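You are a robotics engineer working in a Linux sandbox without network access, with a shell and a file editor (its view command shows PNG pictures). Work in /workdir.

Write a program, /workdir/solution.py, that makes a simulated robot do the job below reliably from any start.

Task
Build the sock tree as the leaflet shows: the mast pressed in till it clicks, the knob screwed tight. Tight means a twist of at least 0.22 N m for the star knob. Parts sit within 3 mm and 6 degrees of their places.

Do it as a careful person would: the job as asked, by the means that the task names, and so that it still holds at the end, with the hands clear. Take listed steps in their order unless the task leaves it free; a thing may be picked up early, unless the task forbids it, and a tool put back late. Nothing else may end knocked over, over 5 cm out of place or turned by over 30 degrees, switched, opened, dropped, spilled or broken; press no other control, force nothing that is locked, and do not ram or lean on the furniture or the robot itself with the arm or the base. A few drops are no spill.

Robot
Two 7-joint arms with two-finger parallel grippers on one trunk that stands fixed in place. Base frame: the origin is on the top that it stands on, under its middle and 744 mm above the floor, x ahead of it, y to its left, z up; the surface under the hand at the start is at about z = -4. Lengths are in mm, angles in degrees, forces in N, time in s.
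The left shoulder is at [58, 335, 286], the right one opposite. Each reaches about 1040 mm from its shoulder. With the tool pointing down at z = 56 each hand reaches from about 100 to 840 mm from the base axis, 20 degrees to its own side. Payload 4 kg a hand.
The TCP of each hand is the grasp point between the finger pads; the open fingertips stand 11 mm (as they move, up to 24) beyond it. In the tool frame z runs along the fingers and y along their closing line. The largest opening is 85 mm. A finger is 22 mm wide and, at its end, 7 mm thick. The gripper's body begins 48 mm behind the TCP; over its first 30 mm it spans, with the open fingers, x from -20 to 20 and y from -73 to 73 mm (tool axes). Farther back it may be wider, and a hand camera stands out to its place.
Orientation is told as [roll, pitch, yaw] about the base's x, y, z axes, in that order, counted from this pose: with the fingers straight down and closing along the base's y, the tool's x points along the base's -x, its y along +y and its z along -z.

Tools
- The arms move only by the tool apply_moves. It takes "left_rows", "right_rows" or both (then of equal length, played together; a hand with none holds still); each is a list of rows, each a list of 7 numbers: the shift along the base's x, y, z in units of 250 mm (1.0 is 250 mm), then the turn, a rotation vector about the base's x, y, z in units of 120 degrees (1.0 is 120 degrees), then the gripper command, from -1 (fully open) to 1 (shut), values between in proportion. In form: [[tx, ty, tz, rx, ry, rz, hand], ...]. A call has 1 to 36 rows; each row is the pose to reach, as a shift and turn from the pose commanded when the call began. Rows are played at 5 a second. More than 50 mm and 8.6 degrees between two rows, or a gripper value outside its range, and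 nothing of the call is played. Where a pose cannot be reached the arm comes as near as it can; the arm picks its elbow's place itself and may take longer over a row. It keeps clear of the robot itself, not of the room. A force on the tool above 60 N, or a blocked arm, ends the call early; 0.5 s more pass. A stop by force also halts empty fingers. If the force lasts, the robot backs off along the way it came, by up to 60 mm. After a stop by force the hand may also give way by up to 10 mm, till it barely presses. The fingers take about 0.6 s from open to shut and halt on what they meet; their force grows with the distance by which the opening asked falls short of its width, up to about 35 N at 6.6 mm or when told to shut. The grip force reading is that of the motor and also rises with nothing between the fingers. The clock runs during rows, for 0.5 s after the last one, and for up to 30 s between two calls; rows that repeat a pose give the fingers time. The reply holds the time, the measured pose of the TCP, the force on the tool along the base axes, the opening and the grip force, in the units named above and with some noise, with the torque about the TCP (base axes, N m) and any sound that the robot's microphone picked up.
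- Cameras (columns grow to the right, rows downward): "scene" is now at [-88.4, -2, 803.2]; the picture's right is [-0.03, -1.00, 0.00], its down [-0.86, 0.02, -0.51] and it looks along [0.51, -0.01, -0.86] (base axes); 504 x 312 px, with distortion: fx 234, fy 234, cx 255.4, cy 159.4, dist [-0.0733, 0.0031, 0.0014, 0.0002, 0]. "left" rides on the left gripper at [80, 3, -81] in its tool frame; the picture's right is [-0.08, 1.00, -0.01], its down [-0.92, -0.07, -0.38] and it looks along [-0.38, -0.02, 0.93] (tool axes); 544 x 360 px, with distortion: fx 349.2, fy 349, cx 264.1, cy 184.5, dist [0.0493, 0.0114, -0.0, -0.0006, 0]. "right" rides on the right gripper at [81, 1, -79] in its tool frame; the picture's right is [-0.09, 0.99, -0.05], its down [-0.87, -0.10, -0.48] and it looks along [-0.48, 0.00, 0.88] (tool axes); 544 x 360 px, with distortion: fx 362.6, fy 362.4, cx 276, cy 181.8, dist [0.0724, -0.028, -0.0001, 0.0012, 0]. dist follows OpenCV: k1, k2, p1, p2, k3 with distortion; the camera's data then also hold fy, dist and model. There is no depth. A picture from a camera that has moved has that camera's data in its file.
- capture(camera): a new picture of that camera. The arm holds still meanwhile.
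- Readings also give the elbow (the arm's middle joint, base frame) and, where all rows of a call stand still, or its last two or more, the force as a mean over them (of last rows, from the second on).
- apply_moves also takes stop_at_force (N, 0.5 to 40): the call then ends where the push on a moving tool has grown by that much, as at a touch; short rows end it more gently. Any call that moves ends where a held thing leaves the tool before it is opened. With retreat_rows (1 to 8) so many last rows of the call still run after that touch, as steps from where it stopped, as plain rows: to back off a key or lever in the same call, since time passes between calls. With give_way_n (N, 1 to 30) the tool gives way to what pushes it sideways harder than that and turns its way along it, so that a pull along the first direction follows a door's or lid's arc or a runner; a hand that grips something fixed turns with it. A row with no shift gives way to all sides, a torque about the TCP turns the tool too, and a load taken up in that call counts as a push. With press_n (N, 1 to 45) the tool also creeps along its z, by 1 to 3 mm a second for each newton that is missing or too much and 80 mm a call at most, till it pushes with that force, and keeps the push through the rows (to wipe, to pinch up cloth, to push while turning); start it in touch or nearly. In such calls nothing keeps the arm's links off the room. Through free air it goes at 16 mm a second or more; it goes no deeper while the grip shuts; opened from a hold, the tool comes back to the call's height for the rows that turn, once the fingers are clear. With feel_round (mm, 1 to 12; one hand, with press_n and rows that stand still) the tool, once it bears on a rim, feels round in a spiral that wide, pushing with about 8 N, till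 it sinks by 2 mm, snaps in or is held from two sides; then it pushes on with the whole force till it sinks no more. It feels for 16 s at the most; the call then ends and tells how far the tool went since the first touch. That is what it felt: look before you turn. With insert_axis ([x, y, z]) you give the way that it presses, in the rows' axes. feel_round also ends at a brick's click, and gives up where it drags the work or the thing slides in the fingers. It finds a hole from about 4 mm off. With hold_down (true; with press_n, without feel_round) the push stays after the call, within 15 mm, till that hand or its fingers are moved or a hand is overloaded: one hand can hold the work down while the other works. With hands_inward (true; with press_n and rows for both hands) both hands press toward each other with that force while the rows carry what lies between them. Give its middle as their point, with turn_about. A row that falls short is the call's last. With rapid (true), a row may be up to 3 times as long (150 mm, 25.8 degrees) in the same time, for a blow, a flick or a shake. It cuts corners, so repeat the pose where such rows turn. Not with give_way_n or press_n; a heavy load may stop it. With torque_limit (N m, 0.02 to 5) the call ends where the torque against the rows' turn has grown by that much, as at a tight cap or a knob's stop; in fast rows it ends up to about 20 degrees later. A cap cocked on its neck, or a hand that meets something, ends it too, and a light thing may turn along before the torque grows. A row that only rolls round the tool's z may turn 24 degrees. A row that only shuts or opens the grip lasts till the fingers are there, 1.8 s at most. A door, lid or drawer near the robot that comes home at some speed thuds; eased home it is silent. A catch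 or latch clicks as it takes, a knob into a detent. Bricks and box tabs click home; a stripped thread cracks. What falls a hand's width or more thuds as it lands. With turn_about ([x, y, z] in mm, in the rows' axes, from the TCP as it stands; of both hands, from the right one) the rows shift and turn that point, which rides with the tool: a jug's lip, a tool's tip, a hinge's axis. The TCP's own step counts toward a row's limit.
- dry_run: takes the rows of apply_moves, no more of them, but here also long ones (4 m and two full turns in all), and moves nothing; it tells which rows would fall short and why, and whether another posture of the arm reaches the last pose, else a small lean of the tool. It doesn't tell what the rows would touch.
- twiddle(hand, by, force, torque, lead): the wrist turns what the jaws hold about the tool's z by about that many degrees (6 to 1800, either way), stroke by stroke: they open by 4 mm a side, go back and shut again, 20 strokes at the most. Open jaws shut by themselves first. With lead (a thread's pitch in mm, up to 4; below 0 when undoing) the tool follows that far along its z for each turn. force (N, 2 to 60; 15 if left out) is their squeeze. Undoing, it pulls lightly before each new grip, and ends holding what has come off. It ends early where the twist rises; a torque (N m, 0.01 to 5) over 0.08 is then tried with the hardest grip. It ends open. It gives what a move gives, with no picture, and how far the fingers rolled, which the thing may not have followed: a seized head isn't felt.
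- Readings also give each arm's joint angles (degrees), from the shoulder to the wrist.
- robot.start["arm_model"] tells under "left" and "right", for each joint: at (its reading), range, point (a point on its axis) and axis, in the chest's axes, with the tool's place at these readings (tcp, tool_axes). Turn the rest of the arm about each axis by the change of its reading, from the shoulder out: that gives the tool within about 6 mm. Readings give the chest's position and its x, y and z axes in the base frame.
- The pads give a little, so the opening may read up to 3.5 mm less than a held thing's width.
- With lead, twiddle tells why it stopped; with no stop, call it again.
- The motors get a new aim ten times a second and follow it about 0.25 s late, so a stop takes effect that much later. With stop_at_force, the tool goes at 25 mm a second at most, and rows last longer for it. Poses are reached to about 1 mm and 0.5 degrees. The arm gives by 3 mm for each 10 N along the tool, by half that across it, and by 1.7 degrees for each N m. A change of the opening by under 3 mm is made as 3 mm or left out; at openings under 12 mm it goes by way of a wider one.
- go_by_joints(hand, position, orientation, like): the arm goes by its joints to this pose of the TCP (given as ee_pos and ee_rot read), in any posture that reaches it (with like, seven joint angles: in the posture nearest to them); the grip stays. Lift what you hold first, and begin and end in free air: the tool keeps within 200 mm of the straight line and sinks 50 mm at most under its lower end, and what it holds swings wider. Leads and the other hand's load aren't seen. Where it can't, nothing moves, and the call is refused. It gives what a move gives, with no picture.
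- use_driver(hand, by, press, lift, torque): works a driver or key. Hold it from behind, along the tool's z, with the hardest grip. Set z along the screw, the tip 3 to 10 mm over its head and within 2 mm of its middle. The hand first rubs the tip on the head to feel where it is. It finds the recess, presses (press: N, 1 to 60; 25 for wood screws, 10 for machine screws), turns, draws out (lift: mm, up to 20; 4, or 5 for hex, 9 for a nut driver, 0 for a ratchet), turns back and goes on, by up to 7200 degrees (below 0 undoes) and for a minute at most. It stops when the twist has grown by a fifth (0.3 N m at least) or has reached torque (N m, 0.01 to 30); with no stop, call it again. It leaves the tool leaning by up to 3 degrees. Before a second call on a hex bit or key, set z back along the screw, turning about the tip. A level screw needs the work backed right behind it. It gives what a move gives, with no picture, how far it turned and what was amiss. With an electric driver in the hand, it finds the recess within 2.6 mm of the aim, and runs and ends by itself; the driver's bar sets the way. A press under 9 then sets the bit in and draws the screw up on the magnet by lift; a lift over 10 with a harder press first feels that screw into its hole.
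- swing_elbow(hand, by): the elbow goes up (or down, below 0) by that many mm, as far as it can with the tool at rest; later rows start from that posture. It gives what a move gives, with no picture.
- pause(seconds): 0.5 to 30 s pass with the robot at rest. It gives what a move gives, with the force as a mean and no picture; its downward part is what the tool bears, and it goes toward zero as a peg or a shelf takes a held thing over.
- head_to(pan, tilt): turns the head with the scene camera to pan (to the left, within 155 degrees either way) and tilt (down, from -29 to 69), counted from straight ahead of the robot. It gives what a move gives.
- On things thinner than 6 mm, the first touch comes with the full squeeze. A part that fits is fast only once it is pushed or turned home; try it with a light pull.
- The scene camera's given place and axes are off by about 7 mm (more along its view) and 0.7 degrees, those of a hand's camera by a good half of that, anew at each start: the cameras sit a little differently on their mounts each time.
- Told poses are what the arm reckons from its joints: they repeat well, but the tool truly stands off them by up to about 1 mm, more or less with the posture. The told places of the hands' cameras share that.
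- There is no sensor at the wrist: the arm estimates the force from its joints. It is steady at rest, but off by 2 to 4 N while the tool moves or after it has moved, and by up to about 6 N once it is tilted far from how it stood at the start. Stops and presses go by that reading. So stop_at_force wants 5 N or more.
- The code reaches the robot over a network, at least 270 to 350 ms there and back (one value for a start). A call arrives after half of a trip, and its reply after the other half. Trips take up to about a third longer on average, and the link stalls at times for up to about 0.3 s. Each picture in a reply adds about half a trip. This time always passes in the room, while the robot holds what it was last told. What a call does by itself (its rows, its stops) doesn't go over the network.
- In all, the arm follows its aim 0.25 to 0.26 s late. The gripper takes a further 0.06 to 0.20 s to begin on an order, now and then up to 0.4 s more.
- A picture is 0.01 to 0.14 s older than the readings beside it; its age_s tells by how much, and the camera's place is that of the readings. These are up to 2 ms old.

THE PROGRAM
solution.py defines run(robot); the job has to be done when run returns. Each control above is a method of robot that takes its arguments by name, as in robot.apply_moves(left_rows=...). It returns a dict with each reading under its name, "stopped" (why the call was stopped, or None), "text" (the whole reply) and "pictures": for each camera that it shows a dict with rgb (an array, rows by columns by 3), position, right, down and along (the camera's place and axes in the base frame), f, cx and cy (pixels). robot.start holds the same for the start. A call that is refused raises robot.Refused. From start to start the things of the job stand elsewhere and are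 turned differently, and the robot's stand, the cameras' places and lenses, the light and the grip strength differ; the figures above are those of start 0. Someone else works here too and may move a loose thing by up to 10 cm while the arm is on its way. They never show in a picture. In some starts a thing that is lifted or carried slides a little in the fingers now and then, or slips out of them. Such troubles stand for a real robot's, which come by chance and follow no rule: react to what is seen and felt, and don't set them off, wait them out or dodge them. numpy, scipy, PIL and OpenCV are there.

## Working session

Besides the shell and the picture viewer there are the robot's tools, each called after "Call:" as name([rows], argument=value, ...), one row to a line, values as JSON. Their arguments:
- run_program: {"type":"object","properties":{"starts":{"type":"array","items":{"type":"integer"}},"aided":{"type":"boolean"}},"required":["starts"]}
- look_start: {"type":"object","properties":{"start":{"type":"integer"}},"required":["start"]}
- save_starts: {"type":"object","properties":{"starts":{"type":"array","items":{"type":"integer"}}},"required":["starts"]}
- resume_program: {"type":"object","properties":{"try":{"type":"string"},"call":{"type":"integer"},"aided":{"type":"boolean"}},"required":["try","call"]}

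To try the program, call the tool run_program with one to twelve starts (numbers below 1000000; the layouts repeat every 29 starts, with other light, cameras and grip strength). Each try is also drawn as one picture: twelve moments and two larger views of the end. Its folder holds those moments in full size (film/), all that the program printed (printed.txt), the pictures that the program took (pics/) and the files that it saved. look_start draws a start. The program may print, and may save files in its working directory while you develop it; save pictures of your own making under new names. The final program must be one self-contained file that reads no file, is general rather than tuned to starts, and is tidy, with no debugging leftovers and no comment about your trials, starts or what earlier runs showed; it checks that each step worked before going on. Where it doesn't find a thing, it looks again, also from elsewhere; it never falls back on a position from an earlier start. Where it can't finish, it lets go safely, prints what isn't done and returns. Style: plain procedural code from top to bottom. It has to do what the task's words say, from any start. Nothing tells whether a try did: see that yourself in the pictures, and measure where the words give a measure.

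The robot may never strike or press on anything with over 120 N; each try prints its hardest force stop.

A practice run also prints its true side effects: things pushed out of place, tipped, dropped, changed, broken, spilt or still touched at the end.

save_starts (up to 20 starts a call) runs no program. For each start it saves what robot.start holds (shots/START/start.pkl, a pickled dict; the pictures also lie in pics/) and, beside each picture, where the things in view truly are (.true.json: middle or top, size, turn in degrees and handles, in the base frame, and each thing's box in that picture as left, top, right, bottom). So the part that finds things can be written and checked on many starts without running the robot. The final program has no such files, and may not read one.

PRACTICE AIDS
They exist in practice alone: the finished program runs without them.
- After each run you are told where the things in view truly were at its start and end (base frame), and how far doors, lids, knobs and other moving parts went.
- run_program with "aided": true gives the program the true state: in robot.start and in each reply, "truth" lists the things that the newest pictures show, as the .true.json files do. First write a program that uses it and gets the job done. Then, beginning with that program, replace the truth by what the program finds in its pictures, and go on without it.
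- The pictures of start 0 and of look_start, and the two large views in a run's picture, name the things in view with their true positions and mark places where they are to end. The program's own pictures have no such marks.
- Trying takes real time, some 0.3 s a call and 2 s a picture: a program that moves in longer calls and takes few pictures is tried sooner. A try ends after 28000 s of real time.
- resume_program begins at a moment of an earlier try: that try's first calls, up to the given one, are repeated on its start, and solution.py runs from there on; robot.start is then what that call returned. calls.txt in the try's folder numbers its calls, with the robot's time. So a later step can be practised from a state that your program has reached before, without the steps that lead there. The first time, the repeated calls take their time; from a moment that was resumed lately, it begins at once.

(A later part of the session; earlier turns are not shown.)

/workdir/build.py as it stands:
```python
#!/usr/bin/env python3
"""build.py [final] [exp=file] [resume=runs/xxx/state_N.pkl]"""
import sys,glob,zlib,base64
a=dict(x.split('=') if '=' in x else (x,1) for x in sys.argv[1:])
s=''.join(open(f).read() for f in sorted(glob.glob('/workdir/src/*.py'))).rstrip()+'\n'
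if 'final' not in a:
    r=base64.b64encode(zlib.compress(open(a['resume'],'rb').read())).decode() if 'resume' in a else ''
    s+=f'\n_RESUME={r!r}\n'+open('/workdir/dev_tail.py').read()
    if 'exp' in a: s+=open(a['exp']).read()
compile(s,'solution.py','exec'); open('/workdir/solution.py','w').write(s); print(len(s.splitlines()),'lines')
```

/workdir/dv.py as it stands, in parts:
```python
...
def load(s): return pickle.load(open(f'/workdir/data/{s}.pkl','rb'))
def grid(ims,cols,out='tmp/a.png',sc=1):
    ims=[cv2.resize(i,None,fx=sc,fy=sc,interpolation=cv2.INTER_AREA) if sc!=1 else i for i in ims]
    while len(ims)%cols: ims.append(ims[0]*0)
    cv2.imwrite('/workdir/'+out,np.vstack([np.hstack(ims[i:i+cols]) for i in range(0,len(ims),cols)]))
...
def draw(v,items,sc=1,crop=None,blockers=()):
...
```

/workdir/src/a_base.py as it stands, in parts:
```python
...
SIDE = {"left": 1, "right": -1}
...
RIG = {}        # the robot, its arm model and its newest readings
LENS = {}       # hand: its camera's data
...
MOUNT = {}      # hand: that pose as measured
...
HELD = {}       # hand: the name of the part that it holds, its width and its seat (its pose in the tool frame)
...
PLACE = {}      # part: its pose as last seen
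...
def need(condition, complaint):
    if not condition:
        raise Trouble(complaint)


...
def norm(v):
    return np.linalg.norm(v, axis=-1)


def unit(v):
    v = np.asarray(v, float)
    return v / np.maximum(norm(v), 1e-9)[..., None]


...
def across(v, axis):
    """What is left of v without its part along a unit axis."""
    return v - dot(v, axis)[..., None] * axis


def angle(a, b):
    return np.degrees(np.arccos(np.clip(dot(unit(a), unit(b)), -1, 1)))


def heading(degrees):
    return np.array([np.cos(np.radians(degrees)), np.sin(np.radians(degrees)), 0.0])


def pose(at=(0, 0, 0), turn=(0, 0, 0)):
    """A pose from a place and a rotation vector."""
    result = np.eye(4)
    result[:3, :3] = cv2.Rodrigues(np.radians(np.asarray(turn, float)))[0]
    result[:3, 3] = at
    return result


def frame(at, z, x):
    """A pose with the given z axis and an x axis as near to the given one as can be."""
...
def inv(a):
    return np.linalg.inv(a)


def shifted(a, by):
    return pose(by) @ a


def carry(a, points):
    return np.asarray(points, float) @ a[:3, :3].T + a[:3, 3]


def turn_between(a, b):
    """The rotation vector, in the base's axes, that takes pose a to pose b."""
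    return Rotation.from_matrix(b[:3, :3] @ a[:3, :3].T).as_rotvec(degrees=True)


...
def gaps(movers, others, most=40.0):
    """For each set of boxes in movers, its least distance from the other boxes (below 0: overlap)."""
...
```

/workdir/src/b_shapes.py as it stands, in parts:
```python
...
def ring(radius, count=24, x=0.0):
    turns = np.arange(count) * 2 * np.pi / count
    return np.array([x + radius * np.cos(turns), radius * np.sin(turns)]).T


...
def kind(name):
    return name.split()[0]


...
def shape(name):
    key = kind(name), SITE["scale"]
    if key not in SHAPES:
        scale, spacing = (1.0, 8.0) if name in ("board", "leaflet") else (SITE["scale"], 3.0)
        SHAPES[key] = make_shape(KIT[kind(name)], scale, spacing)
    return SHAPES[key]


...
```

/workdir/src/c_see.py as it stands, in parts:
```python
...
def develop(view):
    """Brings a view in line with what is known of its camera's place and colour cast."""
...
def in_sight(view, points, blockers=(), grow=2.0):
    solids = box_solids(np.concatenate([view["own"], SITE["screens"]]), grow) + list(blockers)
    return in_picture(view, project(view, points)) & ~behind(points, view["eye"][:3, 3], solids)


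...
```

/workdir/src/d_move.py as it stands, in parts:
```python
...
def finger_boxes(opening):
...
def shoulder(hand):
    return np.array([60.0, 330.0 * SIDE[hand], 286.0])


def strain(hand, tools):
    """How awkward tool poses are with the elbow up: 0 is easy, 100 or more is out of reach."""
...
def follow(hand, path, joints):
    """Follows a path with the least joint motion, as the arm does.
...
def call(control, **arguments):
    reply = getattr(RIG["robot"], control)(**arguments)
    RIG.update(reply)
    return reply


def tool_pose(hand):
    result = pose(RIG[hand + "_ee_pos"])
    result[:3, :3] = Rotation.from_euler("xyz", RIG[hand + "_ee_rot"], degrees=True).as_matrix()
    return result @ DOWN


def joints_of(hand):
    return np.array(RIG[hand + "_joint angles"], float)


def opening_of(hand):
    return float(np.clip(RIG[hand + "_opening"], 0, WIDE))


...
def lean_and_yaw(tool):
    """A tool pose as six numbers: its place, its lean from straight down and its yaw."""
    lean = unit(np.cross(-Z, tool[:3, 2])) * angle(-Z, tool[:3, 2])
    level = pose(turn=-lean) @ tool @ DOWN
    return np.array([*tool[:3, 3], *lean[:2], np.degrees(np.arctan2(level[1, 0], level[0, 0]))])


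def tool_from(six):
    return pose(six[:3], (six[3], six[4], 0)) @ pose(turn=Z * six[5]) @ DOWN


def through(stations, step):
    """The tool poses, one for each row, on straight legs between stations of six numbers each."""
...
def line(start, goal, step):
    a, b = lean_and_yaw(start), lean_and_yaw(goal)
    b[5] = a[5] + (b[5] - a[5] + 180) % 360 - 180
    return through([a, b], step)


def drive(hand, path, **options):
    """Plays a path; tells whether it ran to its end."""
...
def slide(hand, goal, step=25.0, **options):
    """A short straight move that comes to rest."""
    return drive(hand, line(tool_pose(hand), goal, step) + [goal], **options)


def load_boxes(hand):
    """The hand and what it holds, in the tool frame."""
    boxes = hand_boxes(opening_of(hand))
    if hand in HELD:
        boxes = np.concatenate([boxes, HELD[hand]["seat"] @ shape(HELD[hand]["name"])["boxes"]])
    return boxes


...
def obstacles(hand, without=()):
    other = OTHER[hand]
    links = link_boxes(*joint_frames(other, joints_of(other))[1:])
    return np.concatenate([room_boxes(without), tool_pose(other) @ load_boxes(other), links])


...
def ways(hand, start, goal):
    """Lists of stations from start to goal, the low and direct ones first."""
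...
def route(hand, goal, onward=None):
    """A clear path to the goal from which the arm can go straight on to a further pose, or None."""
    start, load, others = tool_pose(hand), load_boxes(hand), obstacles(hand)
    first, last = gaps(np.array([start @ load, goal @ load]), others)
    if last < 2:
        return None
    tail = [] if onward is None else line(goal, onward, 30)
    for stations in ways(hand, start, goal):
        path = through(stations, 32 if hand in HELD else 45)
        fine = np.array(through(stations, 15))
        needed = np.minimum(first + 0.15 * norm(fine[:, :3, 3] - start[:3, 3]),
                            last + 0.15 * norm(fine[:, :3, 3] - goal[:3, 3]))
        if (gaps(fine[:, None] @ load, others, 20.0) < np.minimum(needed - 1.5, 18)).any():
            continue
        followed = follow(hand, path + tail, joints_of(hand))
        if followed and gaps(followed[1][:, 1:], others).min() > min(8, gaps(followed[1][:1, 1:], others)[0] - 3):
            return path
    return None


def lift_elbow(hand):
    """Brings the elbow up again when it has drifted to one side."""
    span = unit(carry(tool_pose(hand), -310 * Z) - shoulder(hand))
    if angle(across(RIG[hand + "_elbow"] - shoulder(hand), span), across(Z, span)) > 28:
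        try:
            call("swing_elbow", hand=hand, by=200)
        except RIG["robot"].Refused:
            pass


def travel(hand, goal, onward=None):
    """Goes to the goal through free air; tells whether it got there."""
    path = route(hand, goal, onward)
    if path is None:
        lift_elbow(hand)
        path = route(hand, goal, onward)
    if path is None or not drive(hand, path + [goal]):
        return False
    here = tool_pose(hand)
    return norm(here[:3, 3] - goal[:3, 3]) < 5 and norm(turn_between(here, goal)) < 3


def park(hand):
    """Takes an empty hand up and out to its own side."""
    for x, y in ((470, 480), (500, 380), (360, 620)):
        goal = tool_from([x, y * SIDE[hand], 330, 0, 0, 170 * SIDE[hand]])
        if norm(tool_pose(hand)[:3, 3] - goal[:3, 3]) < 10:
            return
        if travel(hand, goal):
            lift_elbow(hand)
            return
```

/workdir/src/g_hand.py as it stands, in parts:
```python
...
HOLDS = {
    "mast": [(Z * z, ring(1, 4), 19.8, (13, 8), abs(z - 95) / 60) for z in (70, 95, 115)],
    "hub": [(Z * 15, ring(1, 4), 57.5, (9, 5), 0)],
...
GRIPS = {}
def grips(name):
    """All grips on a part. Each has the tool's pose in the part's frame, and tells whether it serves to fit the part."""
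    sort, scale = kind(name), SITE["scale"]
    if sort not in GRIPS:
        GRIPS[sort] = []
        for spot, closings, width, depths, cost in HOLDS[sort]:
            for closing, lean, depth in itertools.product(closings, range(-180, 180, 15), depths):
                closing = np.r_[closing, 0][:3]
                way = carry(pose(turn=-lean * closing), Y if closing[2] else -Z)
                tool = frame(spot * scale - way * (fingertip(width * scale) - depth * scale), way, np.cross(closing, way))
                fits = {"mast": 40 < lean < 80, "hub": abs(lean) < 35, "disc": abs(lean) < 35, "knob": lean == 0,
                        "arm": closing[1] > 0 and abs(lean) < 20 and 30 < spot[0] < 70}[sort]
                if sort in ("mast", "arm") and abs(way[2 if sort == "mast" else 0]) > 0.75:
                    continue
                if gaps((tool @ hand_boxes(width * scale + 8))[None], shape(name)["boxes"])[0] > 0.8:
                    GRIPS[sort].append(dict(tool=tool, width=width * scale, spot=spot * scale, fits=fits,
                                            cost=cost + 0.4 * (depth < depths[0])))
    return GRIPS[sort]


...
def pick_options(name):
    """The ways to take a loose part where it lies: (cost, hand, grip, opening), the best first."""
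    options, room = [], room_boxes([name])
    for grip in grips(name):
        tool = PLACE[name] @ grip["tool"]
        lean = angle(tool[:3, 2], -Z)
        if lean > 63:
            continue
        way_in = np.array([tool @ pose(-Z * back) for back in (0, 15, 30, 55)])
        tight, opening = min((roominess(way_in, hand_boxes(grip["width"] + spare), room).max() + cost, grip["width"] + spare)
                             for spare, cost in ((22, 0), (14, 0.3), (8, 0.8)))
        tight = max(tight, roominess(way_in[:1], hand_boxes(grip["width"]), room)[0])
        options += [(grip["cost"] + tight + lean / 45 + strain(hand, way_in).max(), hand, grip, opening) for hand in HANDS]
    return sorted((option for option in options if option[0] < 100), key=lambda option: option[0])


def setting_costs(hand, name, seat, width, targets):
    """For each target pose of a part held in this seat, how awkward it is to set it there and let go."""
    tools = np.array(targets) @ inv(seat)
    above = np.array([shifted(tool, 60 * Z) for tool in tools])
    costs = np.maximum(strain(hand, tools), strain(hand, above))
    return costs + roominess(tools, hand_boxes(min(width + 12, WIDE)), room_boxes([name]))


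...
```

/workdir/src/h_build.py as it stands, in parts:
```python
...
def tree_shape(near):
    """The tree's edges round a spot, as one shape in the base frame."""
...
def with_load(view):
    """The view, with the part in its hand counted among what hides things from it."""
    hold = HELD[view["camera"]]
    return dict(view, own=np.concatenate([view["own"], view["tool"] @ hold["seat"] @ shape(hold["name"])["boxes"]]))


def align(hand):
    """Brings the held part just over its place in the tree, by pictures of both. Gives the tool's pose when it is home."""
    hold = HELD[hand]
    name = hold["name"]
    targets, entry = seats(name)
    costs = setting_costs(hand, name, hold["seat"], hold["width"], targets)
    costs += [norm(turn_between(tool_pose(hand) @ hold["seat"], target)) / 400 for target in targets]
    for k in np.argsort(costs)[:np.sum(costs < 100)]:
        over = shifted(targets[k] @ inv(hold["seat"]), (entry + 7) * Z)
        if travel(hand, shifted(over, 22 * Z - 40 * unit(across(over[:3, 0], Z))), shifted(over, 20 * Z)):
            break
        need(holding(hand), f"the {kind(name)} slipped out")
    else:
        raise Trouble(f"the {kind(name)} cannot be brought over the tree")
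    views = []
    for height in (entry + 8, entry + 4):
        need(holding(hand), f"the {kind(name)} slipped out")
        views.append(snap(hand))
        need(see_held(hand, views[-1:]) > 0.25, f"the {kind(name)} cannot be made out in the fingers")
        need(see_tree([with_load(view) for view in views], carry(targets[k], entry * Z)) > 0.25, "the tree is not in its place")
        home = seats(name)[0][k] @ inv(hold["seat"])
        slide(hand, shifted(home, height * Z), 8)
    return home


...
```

Call:
run_program(starts=[0,7,8,13], aided=true)

```text
start 0: the program ran to its end; ended at 146 s after 48 calls; force stops 0; side effects: pb mast is still touched; picture: runs/011_start0/film.png
truly, at the start (base frame, mm): square hub middle [191.0, 72.0, 17.0], turned 134.0 degrees; drying arm middle [778.0, -155.0, 14.0], turned -8.0 degrees; drying arm middle [672.0, -101.0, 29.0], turned -119.0 degrees; drying arm middle [586.0, -52.0, 11.0], turned 58.0 degrees; drying arm middle [612.0, -83.0, 29.0], turned 50.0 degrees; clamp disc middle [109.0, 105.0, 14.0], turned -104.0 degrees; wooden mast middle [324.0, 105.0, 23.0], turned -126.0 degrees; star knob middle [256.0, 240.0, 16.0], turned -41.0 degrees; sock tree leaflet middle [249.0, -208.0, 129.0], turned 140.0 degrees; sock tree foot middle [445.0, -7.0, 27.0], turned 147.0 degrees; sock tree board middle [460.0, 17.0, 11.0], turned 147.0 degrees
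truly, at the end (base frame, mm): square hub middle [191.0, 72.0, 17.0], turned 134.0 degrees; drying arm middle [778.0, -155.0, 14.0], turned -8.0 degrees; drying arm middle [672.0, -101.0, 29.0], turned -119.0 degrees; drying arm middle [586.0, -52.0, 11.0], turned 58.0 degrees; drying arm middle [612.0, -83.0, 29.0], turned 50.0 degrees; clamp disc middle [109.0, 105.0, 14.0], turned -104.0 degrees; wooden mast middle [324.0, 105.0, 68.0], turned 30.0 degrees; star knob middle [256.0, 240.0, 16.0], turned -41.0 degrees; sock tree foot middle [445.0, -7.0, 27.0], turned 147.0 degrees; sock tree board middle [460.0, 17.0, 11.0], turned 147.0 degrees; sock tree leaflet middle [249.0, -208.0, 129.0], turned 140.0 degrees; empty can middle [805.0, -707.0, 154.0], turned -113.0 degrees; empty can middle [763.0, -769.0, 154.0], turned -153.0 degrees
Traceback (most recent call last):
  File "solution.py", line 1409, in run
    try: globals().get('experiment',_run)(robot)
         ~~~~~~~~~~~~~~~~~~~~~~~~~~~~~~~~^^^^^^^
  File "solution.py", line 1422, in experiment
    home=align(h); log('seat change',_f(HELD[h]['seat']@inv(s0)),'foot',PLACE['foot'][:3,3]-f0[:3,3]); checkpoint('aligned')
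  File "solution.py", line 1385, in g
    try: r=fn(*a,**k)
           ~~^^^^^^^^
  File "solution.py", line 1316, in align
    raise Trouble(f"the {kind(name)} cannot be brought over the tree")
<run_path>.Trouble: the mast cannot be brought over the tree

calls 48 views 20 cpu 76 t 145.4

start 7: the program ran to its end; ended at 162 s after 51 calls; force stops 0; side effects: pb mast is still touched; picture: runs/011_start7/film.png
truly, at the start (base frame, mm): square hub middle [765.0, -190.0, 12.0], turned 7.0 degrees; drying arm middle [174.0, -180.0, 6.0], turned 7.0 degrees; drying arm middle [267.0, -331.0, 6.0], turned 95.0 degrees; drying arm middle [357.0, -253.0, 6.0], turned 170.0 degrees; drying arm middle [329.0, -343.0, 3.0], turned 89.0 degrees; clamp disc middle [777.0, 7.0, 9.0], turned -142.0 degrees; wooden mast middle [659.0, -110.0, 18.0], turned 97.0 degrees; star knob middle [678.0, 57.0, 8.0], turned -165.0 degrees; sock tree leaflet middle [528.0, 162.0, 124.0], turned 4.0 degrees; sock tree foot middle [500.0, -120.0, 23.0], turned 7.0 degrees; sock tree board middle [503.0, -149.0, 6.0], turned 7.0 degrees
truly, at the end (base frame, mm): square hub middle [765.0, -190.0, 12.0], turned 7.0 degrees; drying arm middle [174.0, -180.0, 6.0], turned 7.0 degrees; drying arm middle [267.0, -331.0, 6.0], turned 95.0 degrees; drying arm middle [357.0, -253.0, 6.0], turned 170.0 degrees; drying arm middle [329.0, -343.0, 3.0], turned 89.0 degrees; clamp disc middle [777.0, 7.0, 9.0], turned -142.0 degrees; wooden mast middle [494.0, -81.0, 196.0], turned -83.0 degrees; star knob middle [678.0, 57.0, 8.0], turned -165.0 degrees; sock tree foot middle [500.0, -120.0, 23.0], turned 7.0 degrees; sock tree board middle [503.0, -149.0, 6.0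], turned 7.0 degrees; sock tree leaflet middle [528.0, 162.0, 124.0], turned 4.0 degrees; orange t-shirt middle [340.0, 621.0, 23.0], its own corners (two of the hem, then the upper outer ends) [[329.0, 638.0, 12.0], [326.0, 617.0, -8.0], [402.0, 610.0, -8.0], [239.0, 584.0, -2.0]], the middle of its top edge [343.0, 559.0, -8.0], 19% lying open
~~~~~~~~~~~~~~~~~~~~~~~~~~~~~^^^^^^^
  File "solution.py", line 1422, in experiment
    home=align(h); log('seat change',_f(HELD[h]['seat']@inv(s0)),'foot',PLACE['foot'][:3,3]-f0[:3,3]); checkpoint('aligned')
  File "solution.py", line 1385, in g
    try: r=fn(*a,**k)
           ~~^^^^^^^^
  File "solution.py", line 1322, in align
    need(see_tree([with_load(view) for view in views], carry(targets[k], entry * Z)) > 0.25, "the tree is not in its place")
    ~~~~^^^^^^^^^^^^^^^^^^^^^^^^^^^^^^^^^^^^^^^^^^^^^^^^^^^^^^^^^^^^^^^^^^^^^^^^^^^^^^^^^^^^^^^^^^^^^^^^^^^^^^^^^^^^^^^^^^^^
  File "solution.py", line 36, in need
    raise Trouble(complaint)
<run_path>.Trouble: the tree is not in its place

calls 51 views 21 cpu 68 t 161.4

start 8: the program ran to its end; ended at 159 s after 52 calls; force stops 0; side effects: pb mast is still touched; picture: runs/011_start8/film.png
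truly, at the start (base frame, mm): square hub middle [332.0, 285.0, 12.0], turned -13.0 degrees; drying arm middle [649.0, -367.0, 10.0], turned -62.0 degrees; drying arm middle [603.0, -251.0, 25.0], turned -9.0 degrees; drying arm middle [681.0, -21.0, 7.0], turned 98.0 degrees; drying arm middle [578.0, -127.0, 7.0], turned 66.0 degrees; clamp disc middle [482.0, 310.0, 10.0], turned -14.0 degrees; wooden mast middle [496.0, 154.0, 19.0], turned -175.0 degrees; star knob middle [608.0, 275.0, 12.0], turned 85.0 degrees; sock tree foot middle [501.0, -6.0, 24.0], turned 97.0 degrees; sock tree board middle [530.0, -2.0, 7.0], turned 97.0 degrees; sock tree leaflet middle [206.0, -22.0, 125.0], turned 97.0 degrees
truly, at the end (base frame, mm): square hub middle [332.0, 285.0, 12.0], turned -13.0 degrees; drying arm middle [649.0, -367.0, 10.0], turned -62.0 degrees; drying arm middle [603.0, -251.0, 25.0], turned -9.0 degrees; drying arm middle [578.0, -127.0, 7.0], turned 66.0 degrees; clamp disc middle [482.0, 310.0, 10.0], turned -14.0 degrees; wooden mast middle [496.0, 34.0, 193.0], turned -83.0 degrees; star knob middle [608.0, 275.0, 12.0], turned 85.0 degrees; sock tree foot middle [501.0, -6.0, 24.0], turned 97.0 degrees; sock tree board middle [530.0, -2.0, 7.0], turned 97.0 degrees; sock tree leaflet middle [206.0, -22.0, 125.0], turned 97.0 degrees
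truly, parts that move: jar sealer head slides from 0 (shut) to 37 (open) mm: 0.2 at the start, 0.2 to 0.2 on the way, 0.2 at the end; jar sealer pump slides from 0 (shut) to 41 (open) mm: -0 at the start, -0 to -0 on the way, -0 at the end
~~~~~~~~~~~~~~~~~~~~~~~~~~~~~^^^^^^^
  File "solution.py", line 1422, in experiment
    home=align(h); log('seat change',_f(HELD[h]['seat']@inv(s0)),'foot',PLACE['foot'][:3,3]-f0[:3,3]); checkpoint('aligned')
  File "solution.py", line 1385, in g
    try: r=fn(*a,**k)
           ~~^^^^^^^^
  File "solution.py", line 1322, in align
    need(see_tree([with_load(view) for view in views], carry(targets[k], entry * Z)) > 0.25, "the tree is not in its place")
    ~~~~^^^^^^^^^^^^^^^^^^^^^^^^^^^^^^^^^^^^^^^^^^^^^^^^^^^^^^^^^^^^^^^^^^^^^^^^^^^^^^^^^^^^^^^^^^^^^^^^^^^^^^^^^^^^^^^^^^^^
  File "solution.py", line 36, in need
    raise Trouble(complaint)
<run_path>.Trouble: the tree is not in its place

calls 52 views 21 cpu 70 t 157.9

start 13: the program ran to its end; ended at 197 s after 68 calls; force stops 0; side effects: pb mast is still touched; picture: runs/011_start13/film.png
truly, at the start (base frame, mm): square hub middle [608.0, 178.0, 18.0], turned 163.0 degrees; drying arm middle [667.0, -367.0, 13.0], turned 75.0 degrees; drying arm middle [701.0, -129.0, 13.0], turned 80.0 degrees; drying arm middle [593.0, -268.0, 20.0], turned 79.0 degrees; drying arm middle [741.0, -134.0, 7.0], turned 92.0 degrees; clamp disc middle [446.0, 167.0, 16.0], turned -98.0 degrees; wooden mast middle [584.0, 103.0, 24.0], turned 176.0 degrees; star knob middle [534.0, 187.0, 18.0], turned 161.0 degrees; sock tree leaflet middle [301.0, -139.0, 131.0], turned 85.0 degrees; sock tree foot middle [553.0, -59.0, 29.0], turned 89.0 degrees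; sock tree board middle [581.0, -60.0, 13.0], turned 89.0 degrees
truly, at the end (base frame, mm): square hub middle [608.0, 178.0, 18.0], turned 163.0 degrees; drying arm middle [667.0, -367.0, 13.0], turned 75.0 degrees; drying arm middle [701.0, -129.0, 13.0], turned 80.0 degrees; drying arm middle [593.0, -268.0, 20.0], turned 79.0 degrees; clamp disc middle [446.0, 167.0, 16.0], turned -98.0 degrees; wooden mast middle [554.0, -21.0, 190.0], turned -91.0 degrees; star knob middle [534.0, 187.0, 18.0], turned 161.0 degrees; sock tree foot middle [553.0, -59.0, 29.0], turned 89.0 degrees; sock tree board middle [581.0, -60.0, 13.0], turned 89.0 degrees; sock tree leaflet middle [301.0, -139.0, 131.0], turned 85.0 degrees
truly, parts that move: jar sealer head slides from 0 (shut) to 37 (open) mm: 0.3 at the start, 0.3 to 0.3 on the way, 0.3 at the end
~~~~~~~~~~~~~~~~~~~~~~~~~~~~~^^^^^^^
  File "solution.py", line 1422, in experiment
    home=align(h); log('seat change',_f(HELD[h]['seat']@inv(s0)),'foot',PLACE['foot'][:3,3]-f0[:3,3]); checkpoint('aligned')
  File "solution.py", line 1385, in g
    try: r=fn(*a,**k)
           ~~^^^^^^^^
  File "solution.py", line 1322, in align
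    need(see_tree([with_load(view) for view in views], carry(targets[k], entry * Z)) > 0.25, "the tree is not in its place")
    ~~~~^^^^^^^^^^^^^^^^^^^^^^^^^^^^^^^^^^^^^^^^^^^^^^^^^^^^^^^^^^^^^^^^^^^^^^^^^^^^^^^^^^^^^^^^^^^^^^^^^^^^^^^^^^^^^^^^^^^^
  File "solution.py", line 36, in need
    raise Trouble(complaint)
<run_path>.Trouble: the tree is not in its place

calls 68 views 29 cpu 92 t 196.3
```

```bash
cd /workdir && cat >> dv.py <<'EOF'
def restore(st):
    for k,v in st.items():
        if k=='_N': continue
        g=globals()[k]; g.clear(); (g.extend if k=='BUILT' else g.update)(v)
    GRIPS.clear()
def rundir(r):
    return glob.glob(f'/workdir/runs/*{r}')[-1] if not r.startswith('runs') else '/workdir/'+r
def state(r,n): restore(pickle.load(open(f'{rundir(r)}/state_{n}.pkl','rb')))
def vload(r,n,keep=False):
    d=pickle.load(open(f'{rundir(r)}/v{n:03d}.pkl','rb'))
    if not keep: restore(d['state'])
    v=d['view']; v['rgb']=cv2.imdecode(v['rgb'],1); v['truth']=d['truth']; return develop(v)
def items(v):
    held=[h['name'] for h in HELD.values()]
    return [(shape(n),at) for n,at in PLACE.items() if n not in held]+[(shape(h['name']),(v['tool'] if k==v['camera'] else tool_pose(k))@h['seat']) for k,h in HELD.items()]
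EOF
cat > show.py <<'EOF'
"""show.py run:view[+] ... ; + draws the state saved with the next view, - draws nothing"""
import sys
from dv import *
ims=[]; sc=1; cols=2
for a in sys.argv[1:]:
    if a[0]=='x': sc=int(a[1:]); continue
    if a[0]=='c': cols=int(a[1:]); continue
    if ':' in a: r,a=a.split(':')
    n=int(a.rstrip('+-')); v=vload(r,n)
    if a[-1]=='+': vload(r,n+1)
    im=draw(v,[] if a[-1]=='-' else items(v),sc); im=cv2.resize(im,(544*sc,360*sc)); cv2.putText(im,f"{r}:{a} {v['camera']}",(4,14),0,.5,(0,255,255),1); ims.append(im)
grid(ims,min(cols,len(ims)))
EOF
tail -22 runs/011_start7/log.txt | head -12 | cut -c1-250; grep -n "FAILED\|options" runs/011_start0/log.txt | cut -c1-250; ./py show.py 011_start7:20 21 011_start8:20 21
```

```text
[51 t161]  see_held(right, [view21]) -> 0.68 
[51 t161]  see_tree([view21], [ 499.5 -120.4   46.8]) -> 0.00 
[51 t161]  TROUBLE the tree is not in its place
[51 t161]  CHECKPOINT trouble 51
[51 t161] Traceback (most recent call last):
  File "solution.py", line 1409, in run
    try: globals().get('experiment',_run)(robot)
         ~~~~~~~~~~~~~~~~~~~~~~~~~~~~~~~~^^^^^^^
  File "solution.py", line 1422, in experiment
    home=align(h); log('seat change',_f(HELD[h]['seat']@inv(s0)),'foot',PLACE['foot'][:3,3]-f0[:3,3]); checkpoint('aligned')
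  File "solution.py", line 1385, in g
    try: r=fn(*a,**k)
38:[42 t129] options 15 [(np.float64(1.5), 'left'), (np.float64(1.5), 'left'), (np.float64(1.7), 'left'), (np.float64(1.9), 'left'), (np.float64(1.9), 'left')]
45:[48 t145]  TRAVEL FAILED travel(left, <[458.   13.8 177.1] z[ 53  81 -26] x[-14 -22 -97]>, <[436.  -19.7 175.1] z[ 53  81 -26] x[-14 -22 -97]>) [  31.2   32.3  -26.   119.2   39.6   45.4 -142.9] None
```

View /workdir/tmp/a.png

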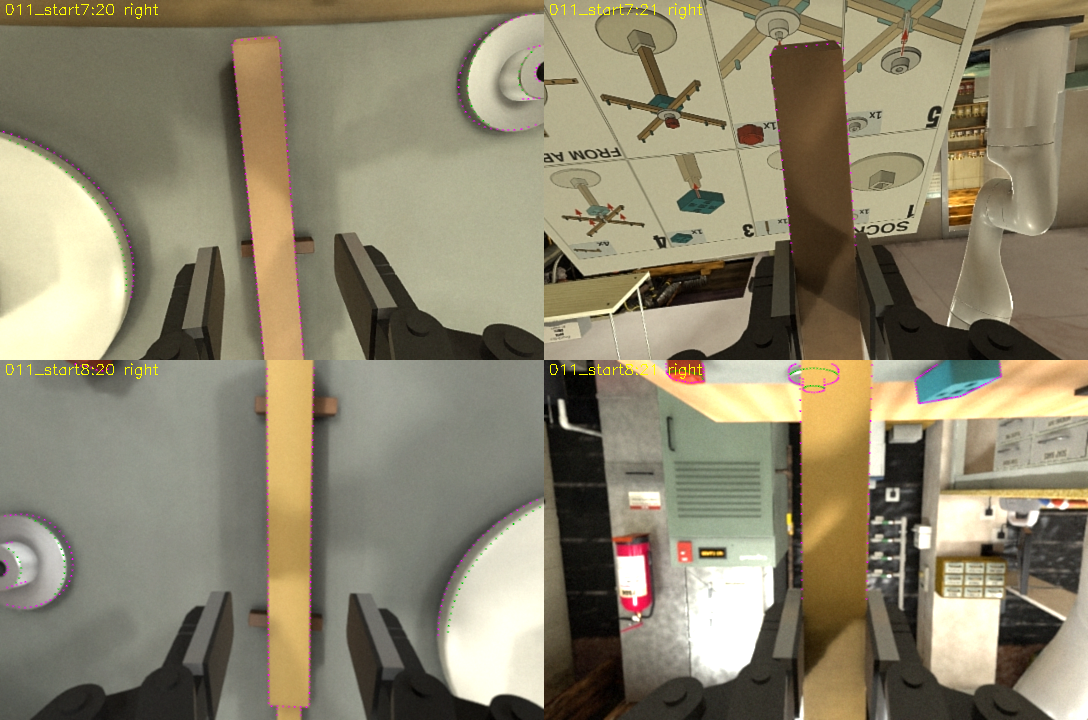

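```bash
cd /workdir && cat >> dv.py <<'EOF'
def why(hand,goal,onward=None,most=14):
    start, load, others = tool_pose(hand), load_boxes(hand), obstacles(hand)
    first, last = gaps(np.array([start @ load, goal @ load]), others)
    print('from',lean_and_yaw(start),'to',lean_and_yaw(goal),'gaps',first,last,'strain',strain(hand,goal),joints_of(hand))
    tail = [] if onward is None else line(goal, onward, 30)
    for k,st in enumerate(ways(hand,start,goal)):
        if k>=most: break
        path=through(st,32); fine=np.array(through(st,15))
        needed = np.minimum(first + 0.15 * norm(fine[:, :3, 3] - start[:3, 3]), last + 0.15 * norm(fine[:, :3, 3] - goal[:3, 3]))
        g=gaps(fine[:, None] @ load, others, 20.0)-np.minimum(needed - 1.5, 18)
        j=joints_of(hand); msg='ok'; lg=99
        for i,p in enumerate(path+tail):
            f=follow(hand,[p],j)
            if not f: msg=f'stuck {i}/{len(path)}'; break
            j=f[0]; lg=min(lg,gaps(f[1][:,1:],others).min())
        print(k,f'z{st[1][2]:.0f} yaw{st[-1][5]-st[0][5]:.0f} gap {g.min():.0f}@{g.argmin()}/{len(g)} link {lg:.0f}',msg,j.round())
def P(at,z,x): return frame(at,z,x)
EOF
cat > tmp/t14.py <<'EOF'
import sys; sys.path.insert(0,'/workdir')
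from dv import *
state('011_start0',48); why('left',P([458,13.8,177.1],[53,81,-26],[-14,-22,-97]))
EOF
./py tmp/t14.py
```

```text
from [ 333.   117.5   83.5   13.1   -7.3 -123.3] to [458.   13.8 177.1  62.7 -41.   57. ] gaps 40.0 29.01927818877735 strain 0.12891389754723903 [  31.2   32.3  -26.   119.2   39.6   45.4 -142.9]
0 z177 yaw-180 gap 2@0/24 link 40 stuck 20/24 [ 50.  63. -35.  76.  68. 112.  -5.]
1 z177 yaw-180 gap 2@0/31 link 40 stuck 22/27 [ 48.  61. -38.  78.  68. 112. -13.]
2 z240 yaw-180 gap 2@0/40 link 40 stuck 22/31 [ 44.  52. -42.  80.  64. 113. -23.]
3 z310 yaw-180 gap 2@0/49 link 40 stuck 22/37 [ 41.  42. -44.  77.  59. 114. -37.]
4 z380 yaw-180 gap 2@0/58 link 40 stuck 20/41 [ 38.  33. -44.  70.  51. 114. -56.]
5 z177 yaw180 gap 2@0/24 link 40 stuck 3/24 [  42.   34.  -18.  114.   39.   52. -166.]
6 z177 yaw180 gap 2@0/31 link 40 stuck 7/27 [  40.   27.  -22.  107.   34.   66. -167.]
7 z240 yaw180 gap 2@0/40 link 40 stuck 10/31 [  40.   23.  -25.   99.   33.   78. -171.]
8 z310 yaw180 gap 2@0/49 link 40 stuck 13/37 [  39.   22.  -26.   87.   32.   89. -164.]
9 z380 yaw180 gap 2@0/58 link 40 stuck 16/41 [  42.   23.  -25.   74.   34.  102. -167.]
10 z380 yaw-180 gap 2@0/59 link 40 stuck 26/42 [ 35.  35. -47.  69.  55. 114. -13.]
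11 z310 yaw180 gap 2@0/58 link 40 stuck 18/40 [  41.   35.  -18.   62.   30.   90. -165.]
12 z310 yaw-180 gap 2@0/51 link 40 stuck 24/38 [ 43.  42. -50.  72.  52. 114. -30.]
13 z177 yaw180 gap 2@0/33 link 40 stuck 11/29 [  24.   21.  -17.  111.   21.   60. -172.]
```

```bash
cd /workdir && python3 - <<'EOF'
p='src/g_hand.py'; s=open(p).read()
s=s.replace('''[(Z * z, ring(1, 4), 19.8, (13, 8), abs(z - 95) / 60) for z in (70, 95, 115)]''','''[(Z * z, ring(1, 4), 19.8, (12, 7), (z - 68) / 50) for z in (68, 85, 110)]''')
s=s.replace('''"mast": 40 < lean < 80''','''"mast": 25 < lean < 65''')
s=s.replace('''    costs = np.maximum(strain(hand, tools), strain(hand, above))
''','''    costs = np.maximum(strain(hand, tools), strain(hand, above)) + (angle(tools[:, :3, 2], -Z) / 45) ** 2
''')
s=s.replace('''tight + lean / 45 + strain''','''tight + (lean / 45) ** 2 + strain''')
open(p,'w').write(s)
p='src/h_build.py'; s=open(p).read()
s=s.replace('''def align(hand):''','''def lookouts(hand, over, mouth):
    """Poses near the one over the tree, those first from which the loaded hand sees the most of it."""
    points = tree_shape(mouth)["points"]
    points = points[np.argsort(norm(points - mouth))[:300:3]]
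    rated = []
    for side, pitch in itertools.product(range(0, 360, 45), (0, 12, 24)):
        tool = shifted(over, 20 * Z + 45 * heading(side)) @ pose(turn=Y * pitch)
        view = dict(LENS[hand], eye=tool @ MOUNT[hand], own=tool @ finger_boxes(opening_of(hand)), tool=tool, camera=hand)
        rated.append((in_sight(with_load(view), points).mean() - pitch / 150 - strain(hand, tool) / 3, tool))
    return [tool for _, tool in sorted(rated, key=lambda item: -item[0])]


def align(hand):''')
s=s.replace('''        over = shifted(targets[k] @ inv(hold["seat"]), (entry + 7) * Z)
        if travel(hand, shifted(over, 22 * Z - 40 * unit(across(over[:3, 0], Z))), shifted(over, 20 * Z)):
''','''        over, mouth = shifted(targets[k] @ inv(hold["seat"]), (entry + 8) * Z), carry(targets[k], entry / 2 * Z)
        if any(travel(hand, tool, over) for tool in lookouts(hand, over, mouth)[:3]):
''')
s=s.replace("carry(targets[k], entry * Z)) > 0.25","mouth) > 0.25")
s=s.replace('''        slide(hand, shifted(home, height * Z), 8)
''','''        need(travel(hand, shifted(home, height * Z), home), f"the {kind(name)} cannot be brought over the tree")
''')
open(p,'w').write(s)
p='src/d_move.py'; s=open(p).read()
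a=s.index("def travel"); b=s.index("def park")
s=s[:a]+'''def travel(hand, goal, onward=None):
    """Goes to the goal through free air, by way of an easy pose if need be; tells whether it got there."""
    if gaps((goal @ load_boxes(hand))[None], obstacles(hand))[0] < 2:
        return False
    path = route(hand, goal, onward)
    if path is None and lift_elbow(hand):
        path = route(hand, goal, onward)
    if path is None:
        for turn in (0, 40, -40):
            easy = tool_from([500, 200 * SIDE[hand], 340, 0, 0, lean_and_yaw(goal)[5] + turn])
            detour = route(hand, easy) if strain(hand, easy) < 1 and norm(easy - tool_pose(hand)).max() > 10 else None
            if detour and drive(hand, detour):
                lift_elbow(hand)
                path = route(hand, goal, onward)
                break
    if path is None or not drive(hand, path + [goal]):
        return False
    here = tool_pose(hand)
    return norm(here[:3, 3] - goal[:3, 3]) < 5 and norm(turn_between(here, goal)) < 3


'''+s[b:]
s=s.replace('''    if last < 2:
        return None
''','')
a=s.index("def lift_elbow"); b=s.index("def travel")
s=s[:a]+'''def lift_elbow(hand):
    """Brings the elbow up again when it has drifted to one side; tells whether it did."""
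    span = unit(carry(tool_pose(hand), -310 * Z) - shoulder(hand))
    if angle(across(RIG[hand + "_elbow"] - shoulder(hand), span), across(Z, span)) < 20:
        return False
    try:
        call("swing_elbow", hand=hand, by=200)
    except RIG["robot"].Refused:
        return False
    return True


'''+s[b:]
open(p,'w').write(s)
EOF
grep -H "CHECKPOINT surveyed" runs/011_*/log.txt; ./build.py exp=tmp/e2.py
```

```text
runs/011_start0/log.txt:[38 t94] CHECKPOINT surveyed 38
runs/011_start13/log.txt:[56 t167] CHECKPOINT surveyed 56
runs/011_start7/log.txt:[38 t98] CHECKPOINT surveyed 38
runs/011_start8/log.txt:[38 t93] CHECKPOINT surveyed 38
1450 lines
```

Call:
run_program(starts=[0,7,8,13], aided=true)

```text
start 0: the program ran to its end; ended at 157 s after 53 calls; force stops 0; side effects: pb mast is still touched; picture: runs/012_start0/film.png
truly, at the start (base frame, mm): square hub middle [191.0, 72.0, 17.0], turned 134.0 degrees; drying arm middle [778.0, -155.0, 14.0], turned -8.0 degrees; drying arm middle [672.0, -101.0, 29.0], turned -119.0 degrees; drying arm middle [586.0, -52.0, 11.0], turned 58.0 degrees; drying arm middle [612.0, -83.0, 29.0], turned 50.0 degrees; clamp disc middle [109.0, 105.0, 14.0], turned -104.0 degrees; wooden mast middle [324.0, 105.0, 23.0], turned -126.0 degrees; star knob middle [256.0, 240.0, 16.0], turned -41.0 degrees; sock tree leaflet middle [249.0, -208.0, 129.0], turned 140.0 degrees; sock tree foot middle [445.0, -7.0, 27.0], turned 147.0 degrees; sock tree board middle [460.0, 17.0, 11.0], turned 147.0 degrees
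truly, at the end (base frame, mm): square hub middle [191.0, 72.0, 17.0], turned 134.0 degrees; drying arm middle [778.0, -155.0, 14.0], turned -8.0 degrees; drying arm middle [586.0, -52.0, 11.0], turned 58.0 degrees; drying arm middle [612.0, -83.0, 29.0], turned 50.0 degrees; clamp disc middle [109.0, 105.0, 14.0], turned -104.0 degrees; wooden mast middle [424.0, -35.0, 196.0], turned -124.0 degrees; star knob middle [256.0, 240.0, 16.0], turned -41.0 degrees; sock tree foot middle [445.0, -7.0, 27.0], turned 147.0 degrees; sock tree board middle [460.0, 17.0, 11.0], turned 147.0 degrees; sock tree leaflet middle [248.0, -210.0, 129.0], turned 139.0 degrees; empty can middle [805.0, -707.0, 154.0], turned -113.0 degrees; empty can middle [763.0, -769.0, 154.0], turned -153.0 degrees
(robot)
         ~~~~~~~~~~~~~~~~~~~~~~~~~~~~~~~~^^^^^^^
  File "solution.py", line 1443, in experiment
    home=align(h); log('seat change',_f(HELD[h]['seat']@inv(s0)),'foot',PLACE['foot'][:3,3]-f0[:3,3]); checkpoint('aligned')
  File "solution.py", line 1406, in g
    try: r=fn(*a,**k)
           ~~^^^^^^^^
  File "solution.py", line 1345, in align
    need(travel(hand, shifted(home, height * Z), home), f"the {kind(name)} cannot be brought over the tree")
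    ~~~~^^^^^^^^^^^^^^^^^^^^^^^^^^^^^^^^^^^^^^^^^^^^^^^^^^^^^^^^^^^^^^^^^^^^^^^^^^^^^^^^^^^^^^^^^^^^^^^^^^^^
  File "solution.py", line 36, in need
    raise Trouble(complaint)
<run_path>.Trouble: the mast cannot be brought over the tree

calls 53 views 21 cpu 73 t 157.3

start 7: the program ran to its end; ended at 229 s after 67 calls; force stops 0; side effects: none; picture: runs/012_start7/film.png
truly, at the start (base frame, mm): square hub middle [765.0, -190.0, 12.0], turned 7.0 degrees; drying arm middle [174.0, -180.0, 6.0], turned 7.0 degrees; drying arm middle [267.0, -331.0, 6.0], turned 95.0 degrees; drying arm middle [357.0, -253.0, 6.0], turned 170.0 degrees; drying arm middle [329.0, -343.0, 3.0], turned 89.0 degrees; clamp disc middle [777.0, 7.0, 9.0], turned -142.0 degrees; wooden mast middle [659.0, -110.0, 18.0], turned 97.0 degrees; star knob middle [678.0, 57.0, 8.0], turned -165.0 degrees; sock tree leaflet middle [528.0, 162.0, 124.0], turned 4.0 degrees; sock tree foot middle [500.0, -120.0, 23.0], turned 7.0 degrees; sock tree board middle [503.0, -149.0, 6.0], turned 7.0 degrees
truly, at the end (base frame, mm): square hub middle [766.0, -190.0, 12.0], turned 7.0 degrees; drying arm middle [174.0, -180.0, 6.0], turned 7.0 degrees; drying arm middle [267.0, -331.0, 6.0], turned 94.0 degrees; drying arm middle [358.0, -253.0, 6.0], turned 170.0 degrees; drying arm middle [329.0, -343.0, 3.0], turned 89.0 degrees; clamp disc middle [777.0, 7.0, 9.0], turned -142.0 degrees; wooden mast middle [500.0, -121.0, 139.0], turned 96.0 degrees; star knob middle [678.0, 57.0, 8.0], turned -165.0 degrees; sock tree foot middle [501.0, -120.0, 23.0], turned 7.0 degrees; sock tree board middle [504.0, -149.0, 6.0], turned 7.0 degrees; sock tree leaflet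 middle [528.0, 162.0, 124.0], turned 4.0 degrees; orange t-shirt middle [340.0, 621.0, 23.0], its own corners (two of the hem, then the upper outer ends) [[329.0, 638.0, 12.0], [326.0, 617.0, -8.0], [402.0, 610.0, -8.0], [239.0, 584.0, -2.0]], the middle of its top edge [343.0, 559.0, -8.0], 19% lying open
calls 67 views 28 cpu 68 t 228.1

start 8: the program ran to its end; ended at 150 s after 50 calls; force stops 0; side effects: none; picture: runs/012_start8/film.png
truly, at the start (base frame, mm): square hub middle [332.0, 285.0, 12.0], turned -13.0 degrees; drying arm middle [649.0, -367.0, 10.0], turned -62.0 degrees; drying arm middle [603.0, -251.0, 25.0], turned -9.0 degrees; drying arm middle [681.0, -21.0, 7.0], turned 98.0 degrees; drying arm middle [578.0, -127.0, 7.0], turned 66.0 degrees; clamp disc middle [482.0, 310.0, 10.0], turned -14.0 degrees; wooden mast middle [496.0, 154.0, 19.0], turned -175.0 degrees; star knob middle [608.0, 275.0, 12.0], turned 85.0 degrees; sock tree foot middle [501.0, -6.0, 24.0], turned 97.0 degrees; sock tree board middle [530.0, -2.0, 7.0], turned 97.0 degrees; sock tree leaflet middle [206.0, -22.0, 125.0], turned 97.0 degrees
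truly, at the end (base frame, mm): square hub middle [332.0, 285.0, 12.0], turned -13.0 degrees; drying arm middle [649.0, -367.0, 10.0], turned -62.0 degrees; drying arm middle [603.0, -251.0, 25.0], turned -9.0 degrees; drying arm middle [681.0, -21.0, 7.0], turned 98.0 degrees; drying arm middle [578.0, -127.0, 7.0], turned 66.0 degrees; clamp disc middle [482.0, 310.0, 10.0], turned -14.0 degrees; wooden mast middle [490.0, 204.0, 11.0], turned 0.0 degrees; star knob middle [608.0, 275.0, 12.0], turned 85.0 degrees; sock tree foot middle [501.0, -6.0, 24.0], turned 97.0 degrees; sock tree board middle [530.0, -2.0, 7.0], turned 97.0 degrees; sock tree leaflet middle [206.0, -22.0, 125.0], turned 97.0 degrees
truly, parts that move: jar sealer head slides from 0 (shut) to 37 (open) mm: 0.2 at the start, 0.2 to 0.2 on the way, 0.2 at the end; jar sealer pump slides from 0 (shut) to 41 (open) mm: -0 at the start, -0 to -0 on the way, -0 at the end
Traceback (most recent call last):
  File "solution.py", line 1430, in run
    try: globals().get('experiment',_run)(robot)
         ~~~~~~~~~~~~~~~~~~~~~~~~~~~~~~~~^^^^^^^
  File "solution.py", line 1442, in experiment
    h=direct('mast'); log('w',opening_of(h),HELD[h]['width'],RIG[h+'_grip_force']); s0=HELD[h]['seat']; f0=PLACE['foot']
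  File "solution.py", line 1439, in direct
    return pick(name,O)
  File "solution.py", line 1240, in pick
    need(holding(hand), f"the {kind(name)} slipped out")
    ~~~~^^^^^^^^^^^^^^^^^^^^^^^^^^^^^^^^^^^^^^^^^^^^^^^^
  File "solution.py", line 36, in need
    raise Trouble(complaint)
<run_path>.Trouble: the mast slipped out

calls 50 views 20 cpu 69 t 150.2

start 13: the program ran to its end; ended at 220 s after 66 calls; force stops 0; side effects: none; picture: runs/012_start13/film.png
truly, at the start (base frame, mm): square hub middle [608.0, 178.0, 18.0], turned 163.0 degrees; drying arm middle [667.0, -367.0, 13.0], turned 75.0 degrees; drying arm middle [701.0, -129.0, 13.0], turned 80.0 degrees; drying arm middle [593.0, -268.0, 20.0], turned 79.0 degrees; drying arm middle [741.0, -134.0, 7.0], turned 92.0 degrees; clamp disc middle [446.0, 167.0, 16.0], turned -98.0 degrees; wooden mast middle [584.0, 103.0, 24.0], turned 176.0 degrees; star knob middle [534.0, 187.0, 18.0], turned 161.0 degrees; sock tree leaflet middle [301.0, -139.0, 131.0], turned 85.0 degrees; sock tree foot middle [553.0, -59.0, 29.0], turned 89.0 degrees; sock tree board middle [581.0, -60.0, 13.0], turned 89.0 degrees
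truly, at the end (base frame, mm): square hub middle [608.0, 178.0, 18.0], turned 163.0 degrees; drying arm middle [667.0, -366.0, 13.0], turned 75.0 degrees; drying arm middle [701.0, -129.0, 13.0], turned 80.0 degrees; drying arm middle [593.0, -268.0, 20.0], turned 79.0 degrees; drying arm middle [741.0, -134.0, 7.0], turned 92.0 degrees; clamp disc middle [446.0, 167.0, 16.0], turned -98.0 degrees; wooden mast middle [552.0, -60.0, 132.0], turned -90.0 degrees; star knob middle [534.0, 187.0, 18.0], turned 161.0 degrees; sock tree foot middle [552.0, -60.0, 29.0], turned 90.0 degrees; sock tree board middle [581.0, -60.0, 13.0], turned 89.0 degrees; sock tree leaflet middle [301.0, -139.0, 131.0], turned 85.0 degrees
truly, parts that move: jar sealer head slides from 0 (shut) to 37 (open) mm: 0.3 at the start, 0.3 to 0.3 on the way, 0.3 at the end
calls 66 views 28 cpu 78 t 219.5
```

```bash
cd /workdir && for s in 0 8; do sed -n '/options/,$p' runs/012_start$s/log.txt | grep -v CHECKP | cut -c1-420 | head -40; done
```

```text
[42 t126] options 12 [(np.float64(3.1), 'left'), (np.float64(3.4), 'left'), (np.float64(3.4), 'left'), (np.float64(3.4), 'left'), (np.float64(3.6), 'left')]
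[45 t135] unmoved(mast, view20) -> True 
[45 t135] grasp(left, mast, {..}, <[344.8 137.   37.1] z[ 27  43 -86] x[48 72 50]>)
[46 t135]  > apply_moves {'stop_at_force': 9} STOP: None {"left joints allow a turn about the tool's z of": [360.0, -120.0]} ([344.5, 136.9, 36.8], 'F', [-0.9, -2.1, 1.5], 'M', [0.14, -0.1, 0.1], 'w', 42.0)
[47 t140] -> True
[48 t142] w 20.0 19.724592203620954 34.5
[48 t142] align(left)
[50 t149]  > swing_elbow {'hand': 'left', 'by': 200} STOP: None {'left hand out of reach, approached as far as the arm can': 'row 1'} ([500.0, 199.4, 339.8], 'F', [-1.5, 0.4, -1.3], 'M', [0.04, -0.07, 0.09], 'w', 20.0)
[52 t155]  see_held(left, [view21]) -> 0.44 
[52 t155]  see_tree([view21], [444.5  -6.7  32.1]) -> 0.68 
[53 t155]  > apply_moves {} STOP: stopped in row 3 (left hand): the arm was blocked (hand on something outside); the commanded pose is now the measured one {"left joints allow a turn about the tool's z of": [140.0, -280.0], 'the left wrist leant on something, up to 43 N': '', 'hardest press of base, trunk or arm so far': '37 N', 'stops so far': 1, 'stopped in row 3 (left hand)': 'the arm was blocked (hand on somethin
[53 t157]  TRAVEL FAILED travel(left, <[435.3 -20.3 131.8] z[ 50  75 -43] x[-23 -36 -90]>, <[435.3 -20.3  89.1] z[ 50  75 -43] x[-23 -36 -90]>) [ 67.1  62.7  -9.1  61.4  51.4 103.   37.8] stopped in row 3 (left hand): the arm was blocked (hand on something outside); the commanded pose is now the measured one
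[53 t157]  TROUBLE the mast cannot be brought over the tree
[53 t157] Traceback (most recent call last):
  File "solution.py", line 1430, in run
    try: globals().get('experiment',_run)(robot)
         ~~~~~~~~~~~~~~~~~~~~~~~~~~~~~~~~^^^^^^^
  File "solution.py", line 1443, in experiment
    home=align(h); log('seat change',_f(HELD[h]['seat']@inv(s0)),'foot',PLACE['foot'][:3,3]-f0[:3,3]); checkpoint('aligned')
  File "solution.py", line 1406, in g
    try: r=fn(*a,**k)
           ~~^^^^^^^^
  File "solution.py", line 1345, in align
    need(travel(hand, shifted(home, height * Z), home), f"the {kind(name)} cannot be brought over the tree")
    ~~~~^^^^^^^^^^^^^^^^^^^^^^^^^^^^^^^^^^^^^^^^^^^^^^^^^^^^^^^^^^^^^^^^^^^^^^^^^^^^^^^^^^^^^^^^^^^^^^^^^^^^
  File "solution.py", line 36, in need
    raise Trouble(complaint)
<run_path>.Trouble: the mast cannot be brought over the tree

[42 t125] options 11 [(np.float64(3.1), 'right'), (np.float64(3.2), 'right'), (np.float64(3.4), 'right'), (np.float64(3.6), 'right'), (np.float64(3.6), 'right')]
[44 t134] > swing_elbow {'hand': 'left', 'by': 200} STOP: None {'left hand out of reach, approached as far as the arm can': 'row 1'} ([470.2, 479.6, 330.3], 'F', [1.4, 0.7, -1.2], 'M', [-0.03, 0.24, -0.14], 'w', 85.0)
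[47 t142] unmoved(mast, view20) -> True 
[47 t142] grasp(right, mast, {..}, <[532.7 159.6  30.7] z[ 69  14 -71] x[70  9 71]>)
[48 t142]  > apply_moves {'stop_at_force': 9} STOP: None {"right joints allow a turn about the tool's z of": [180.0, -310.0]} ([533.6, 159.4, 30.5], 'F', [1.2, 1.3, -0.8], 'M', [-0.29, 0.12, 0.13], 'w', 42.9)
[49 t148] -> True
[50 t148] > apply_moves {} STOP: stopped in row 7 (right hand): the held thing left the tool; the commanded pose is now the measured one {"right joints allow a turn about the tool's z of": [180.0, -300.0], 'stopped in row 7 (right hand)': 'the held thing left the tool; the commanded pose is now the measured one'} ([532.9, 159.7, 76.3], 'F', [0.9, 0.3, -0.9], 'M', [-0.05, 0.17, 0.08], 'w', 0.0)
[50 t150] Traceback (most recent call last):
  File "solution.py", line 1430, in run
    try: globals().get('experiment',_run)(robot)
         ~~~~~~~~~~~~~~~~~~~~~~~~~~~~~~~~^^^^^^^
  File "solution.py", line 1442, in experiment
    h=direct('mast'); log('w',opening_of(h),HELD[h]['width'],RIG[h+'_grip_force']); s0=HELD[h]['seat']; f0=PLACE['foot']
  File "solution.py", line 1439, in direct
    return pick(name,O)
  File "solution.py", line 1240, in pick
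    need(holding(hand), f"the {kind(name)} slipped out")
    ~~~~^^^^^^^^^^^^^^^^^^^^^^^^^^^^^^^^^^^^^^^^^^^^^^^^
  File "solution.py", line 36, in need
    raise Trouble(complaint)
<run_path>.Trouble: the mast slipped out
```

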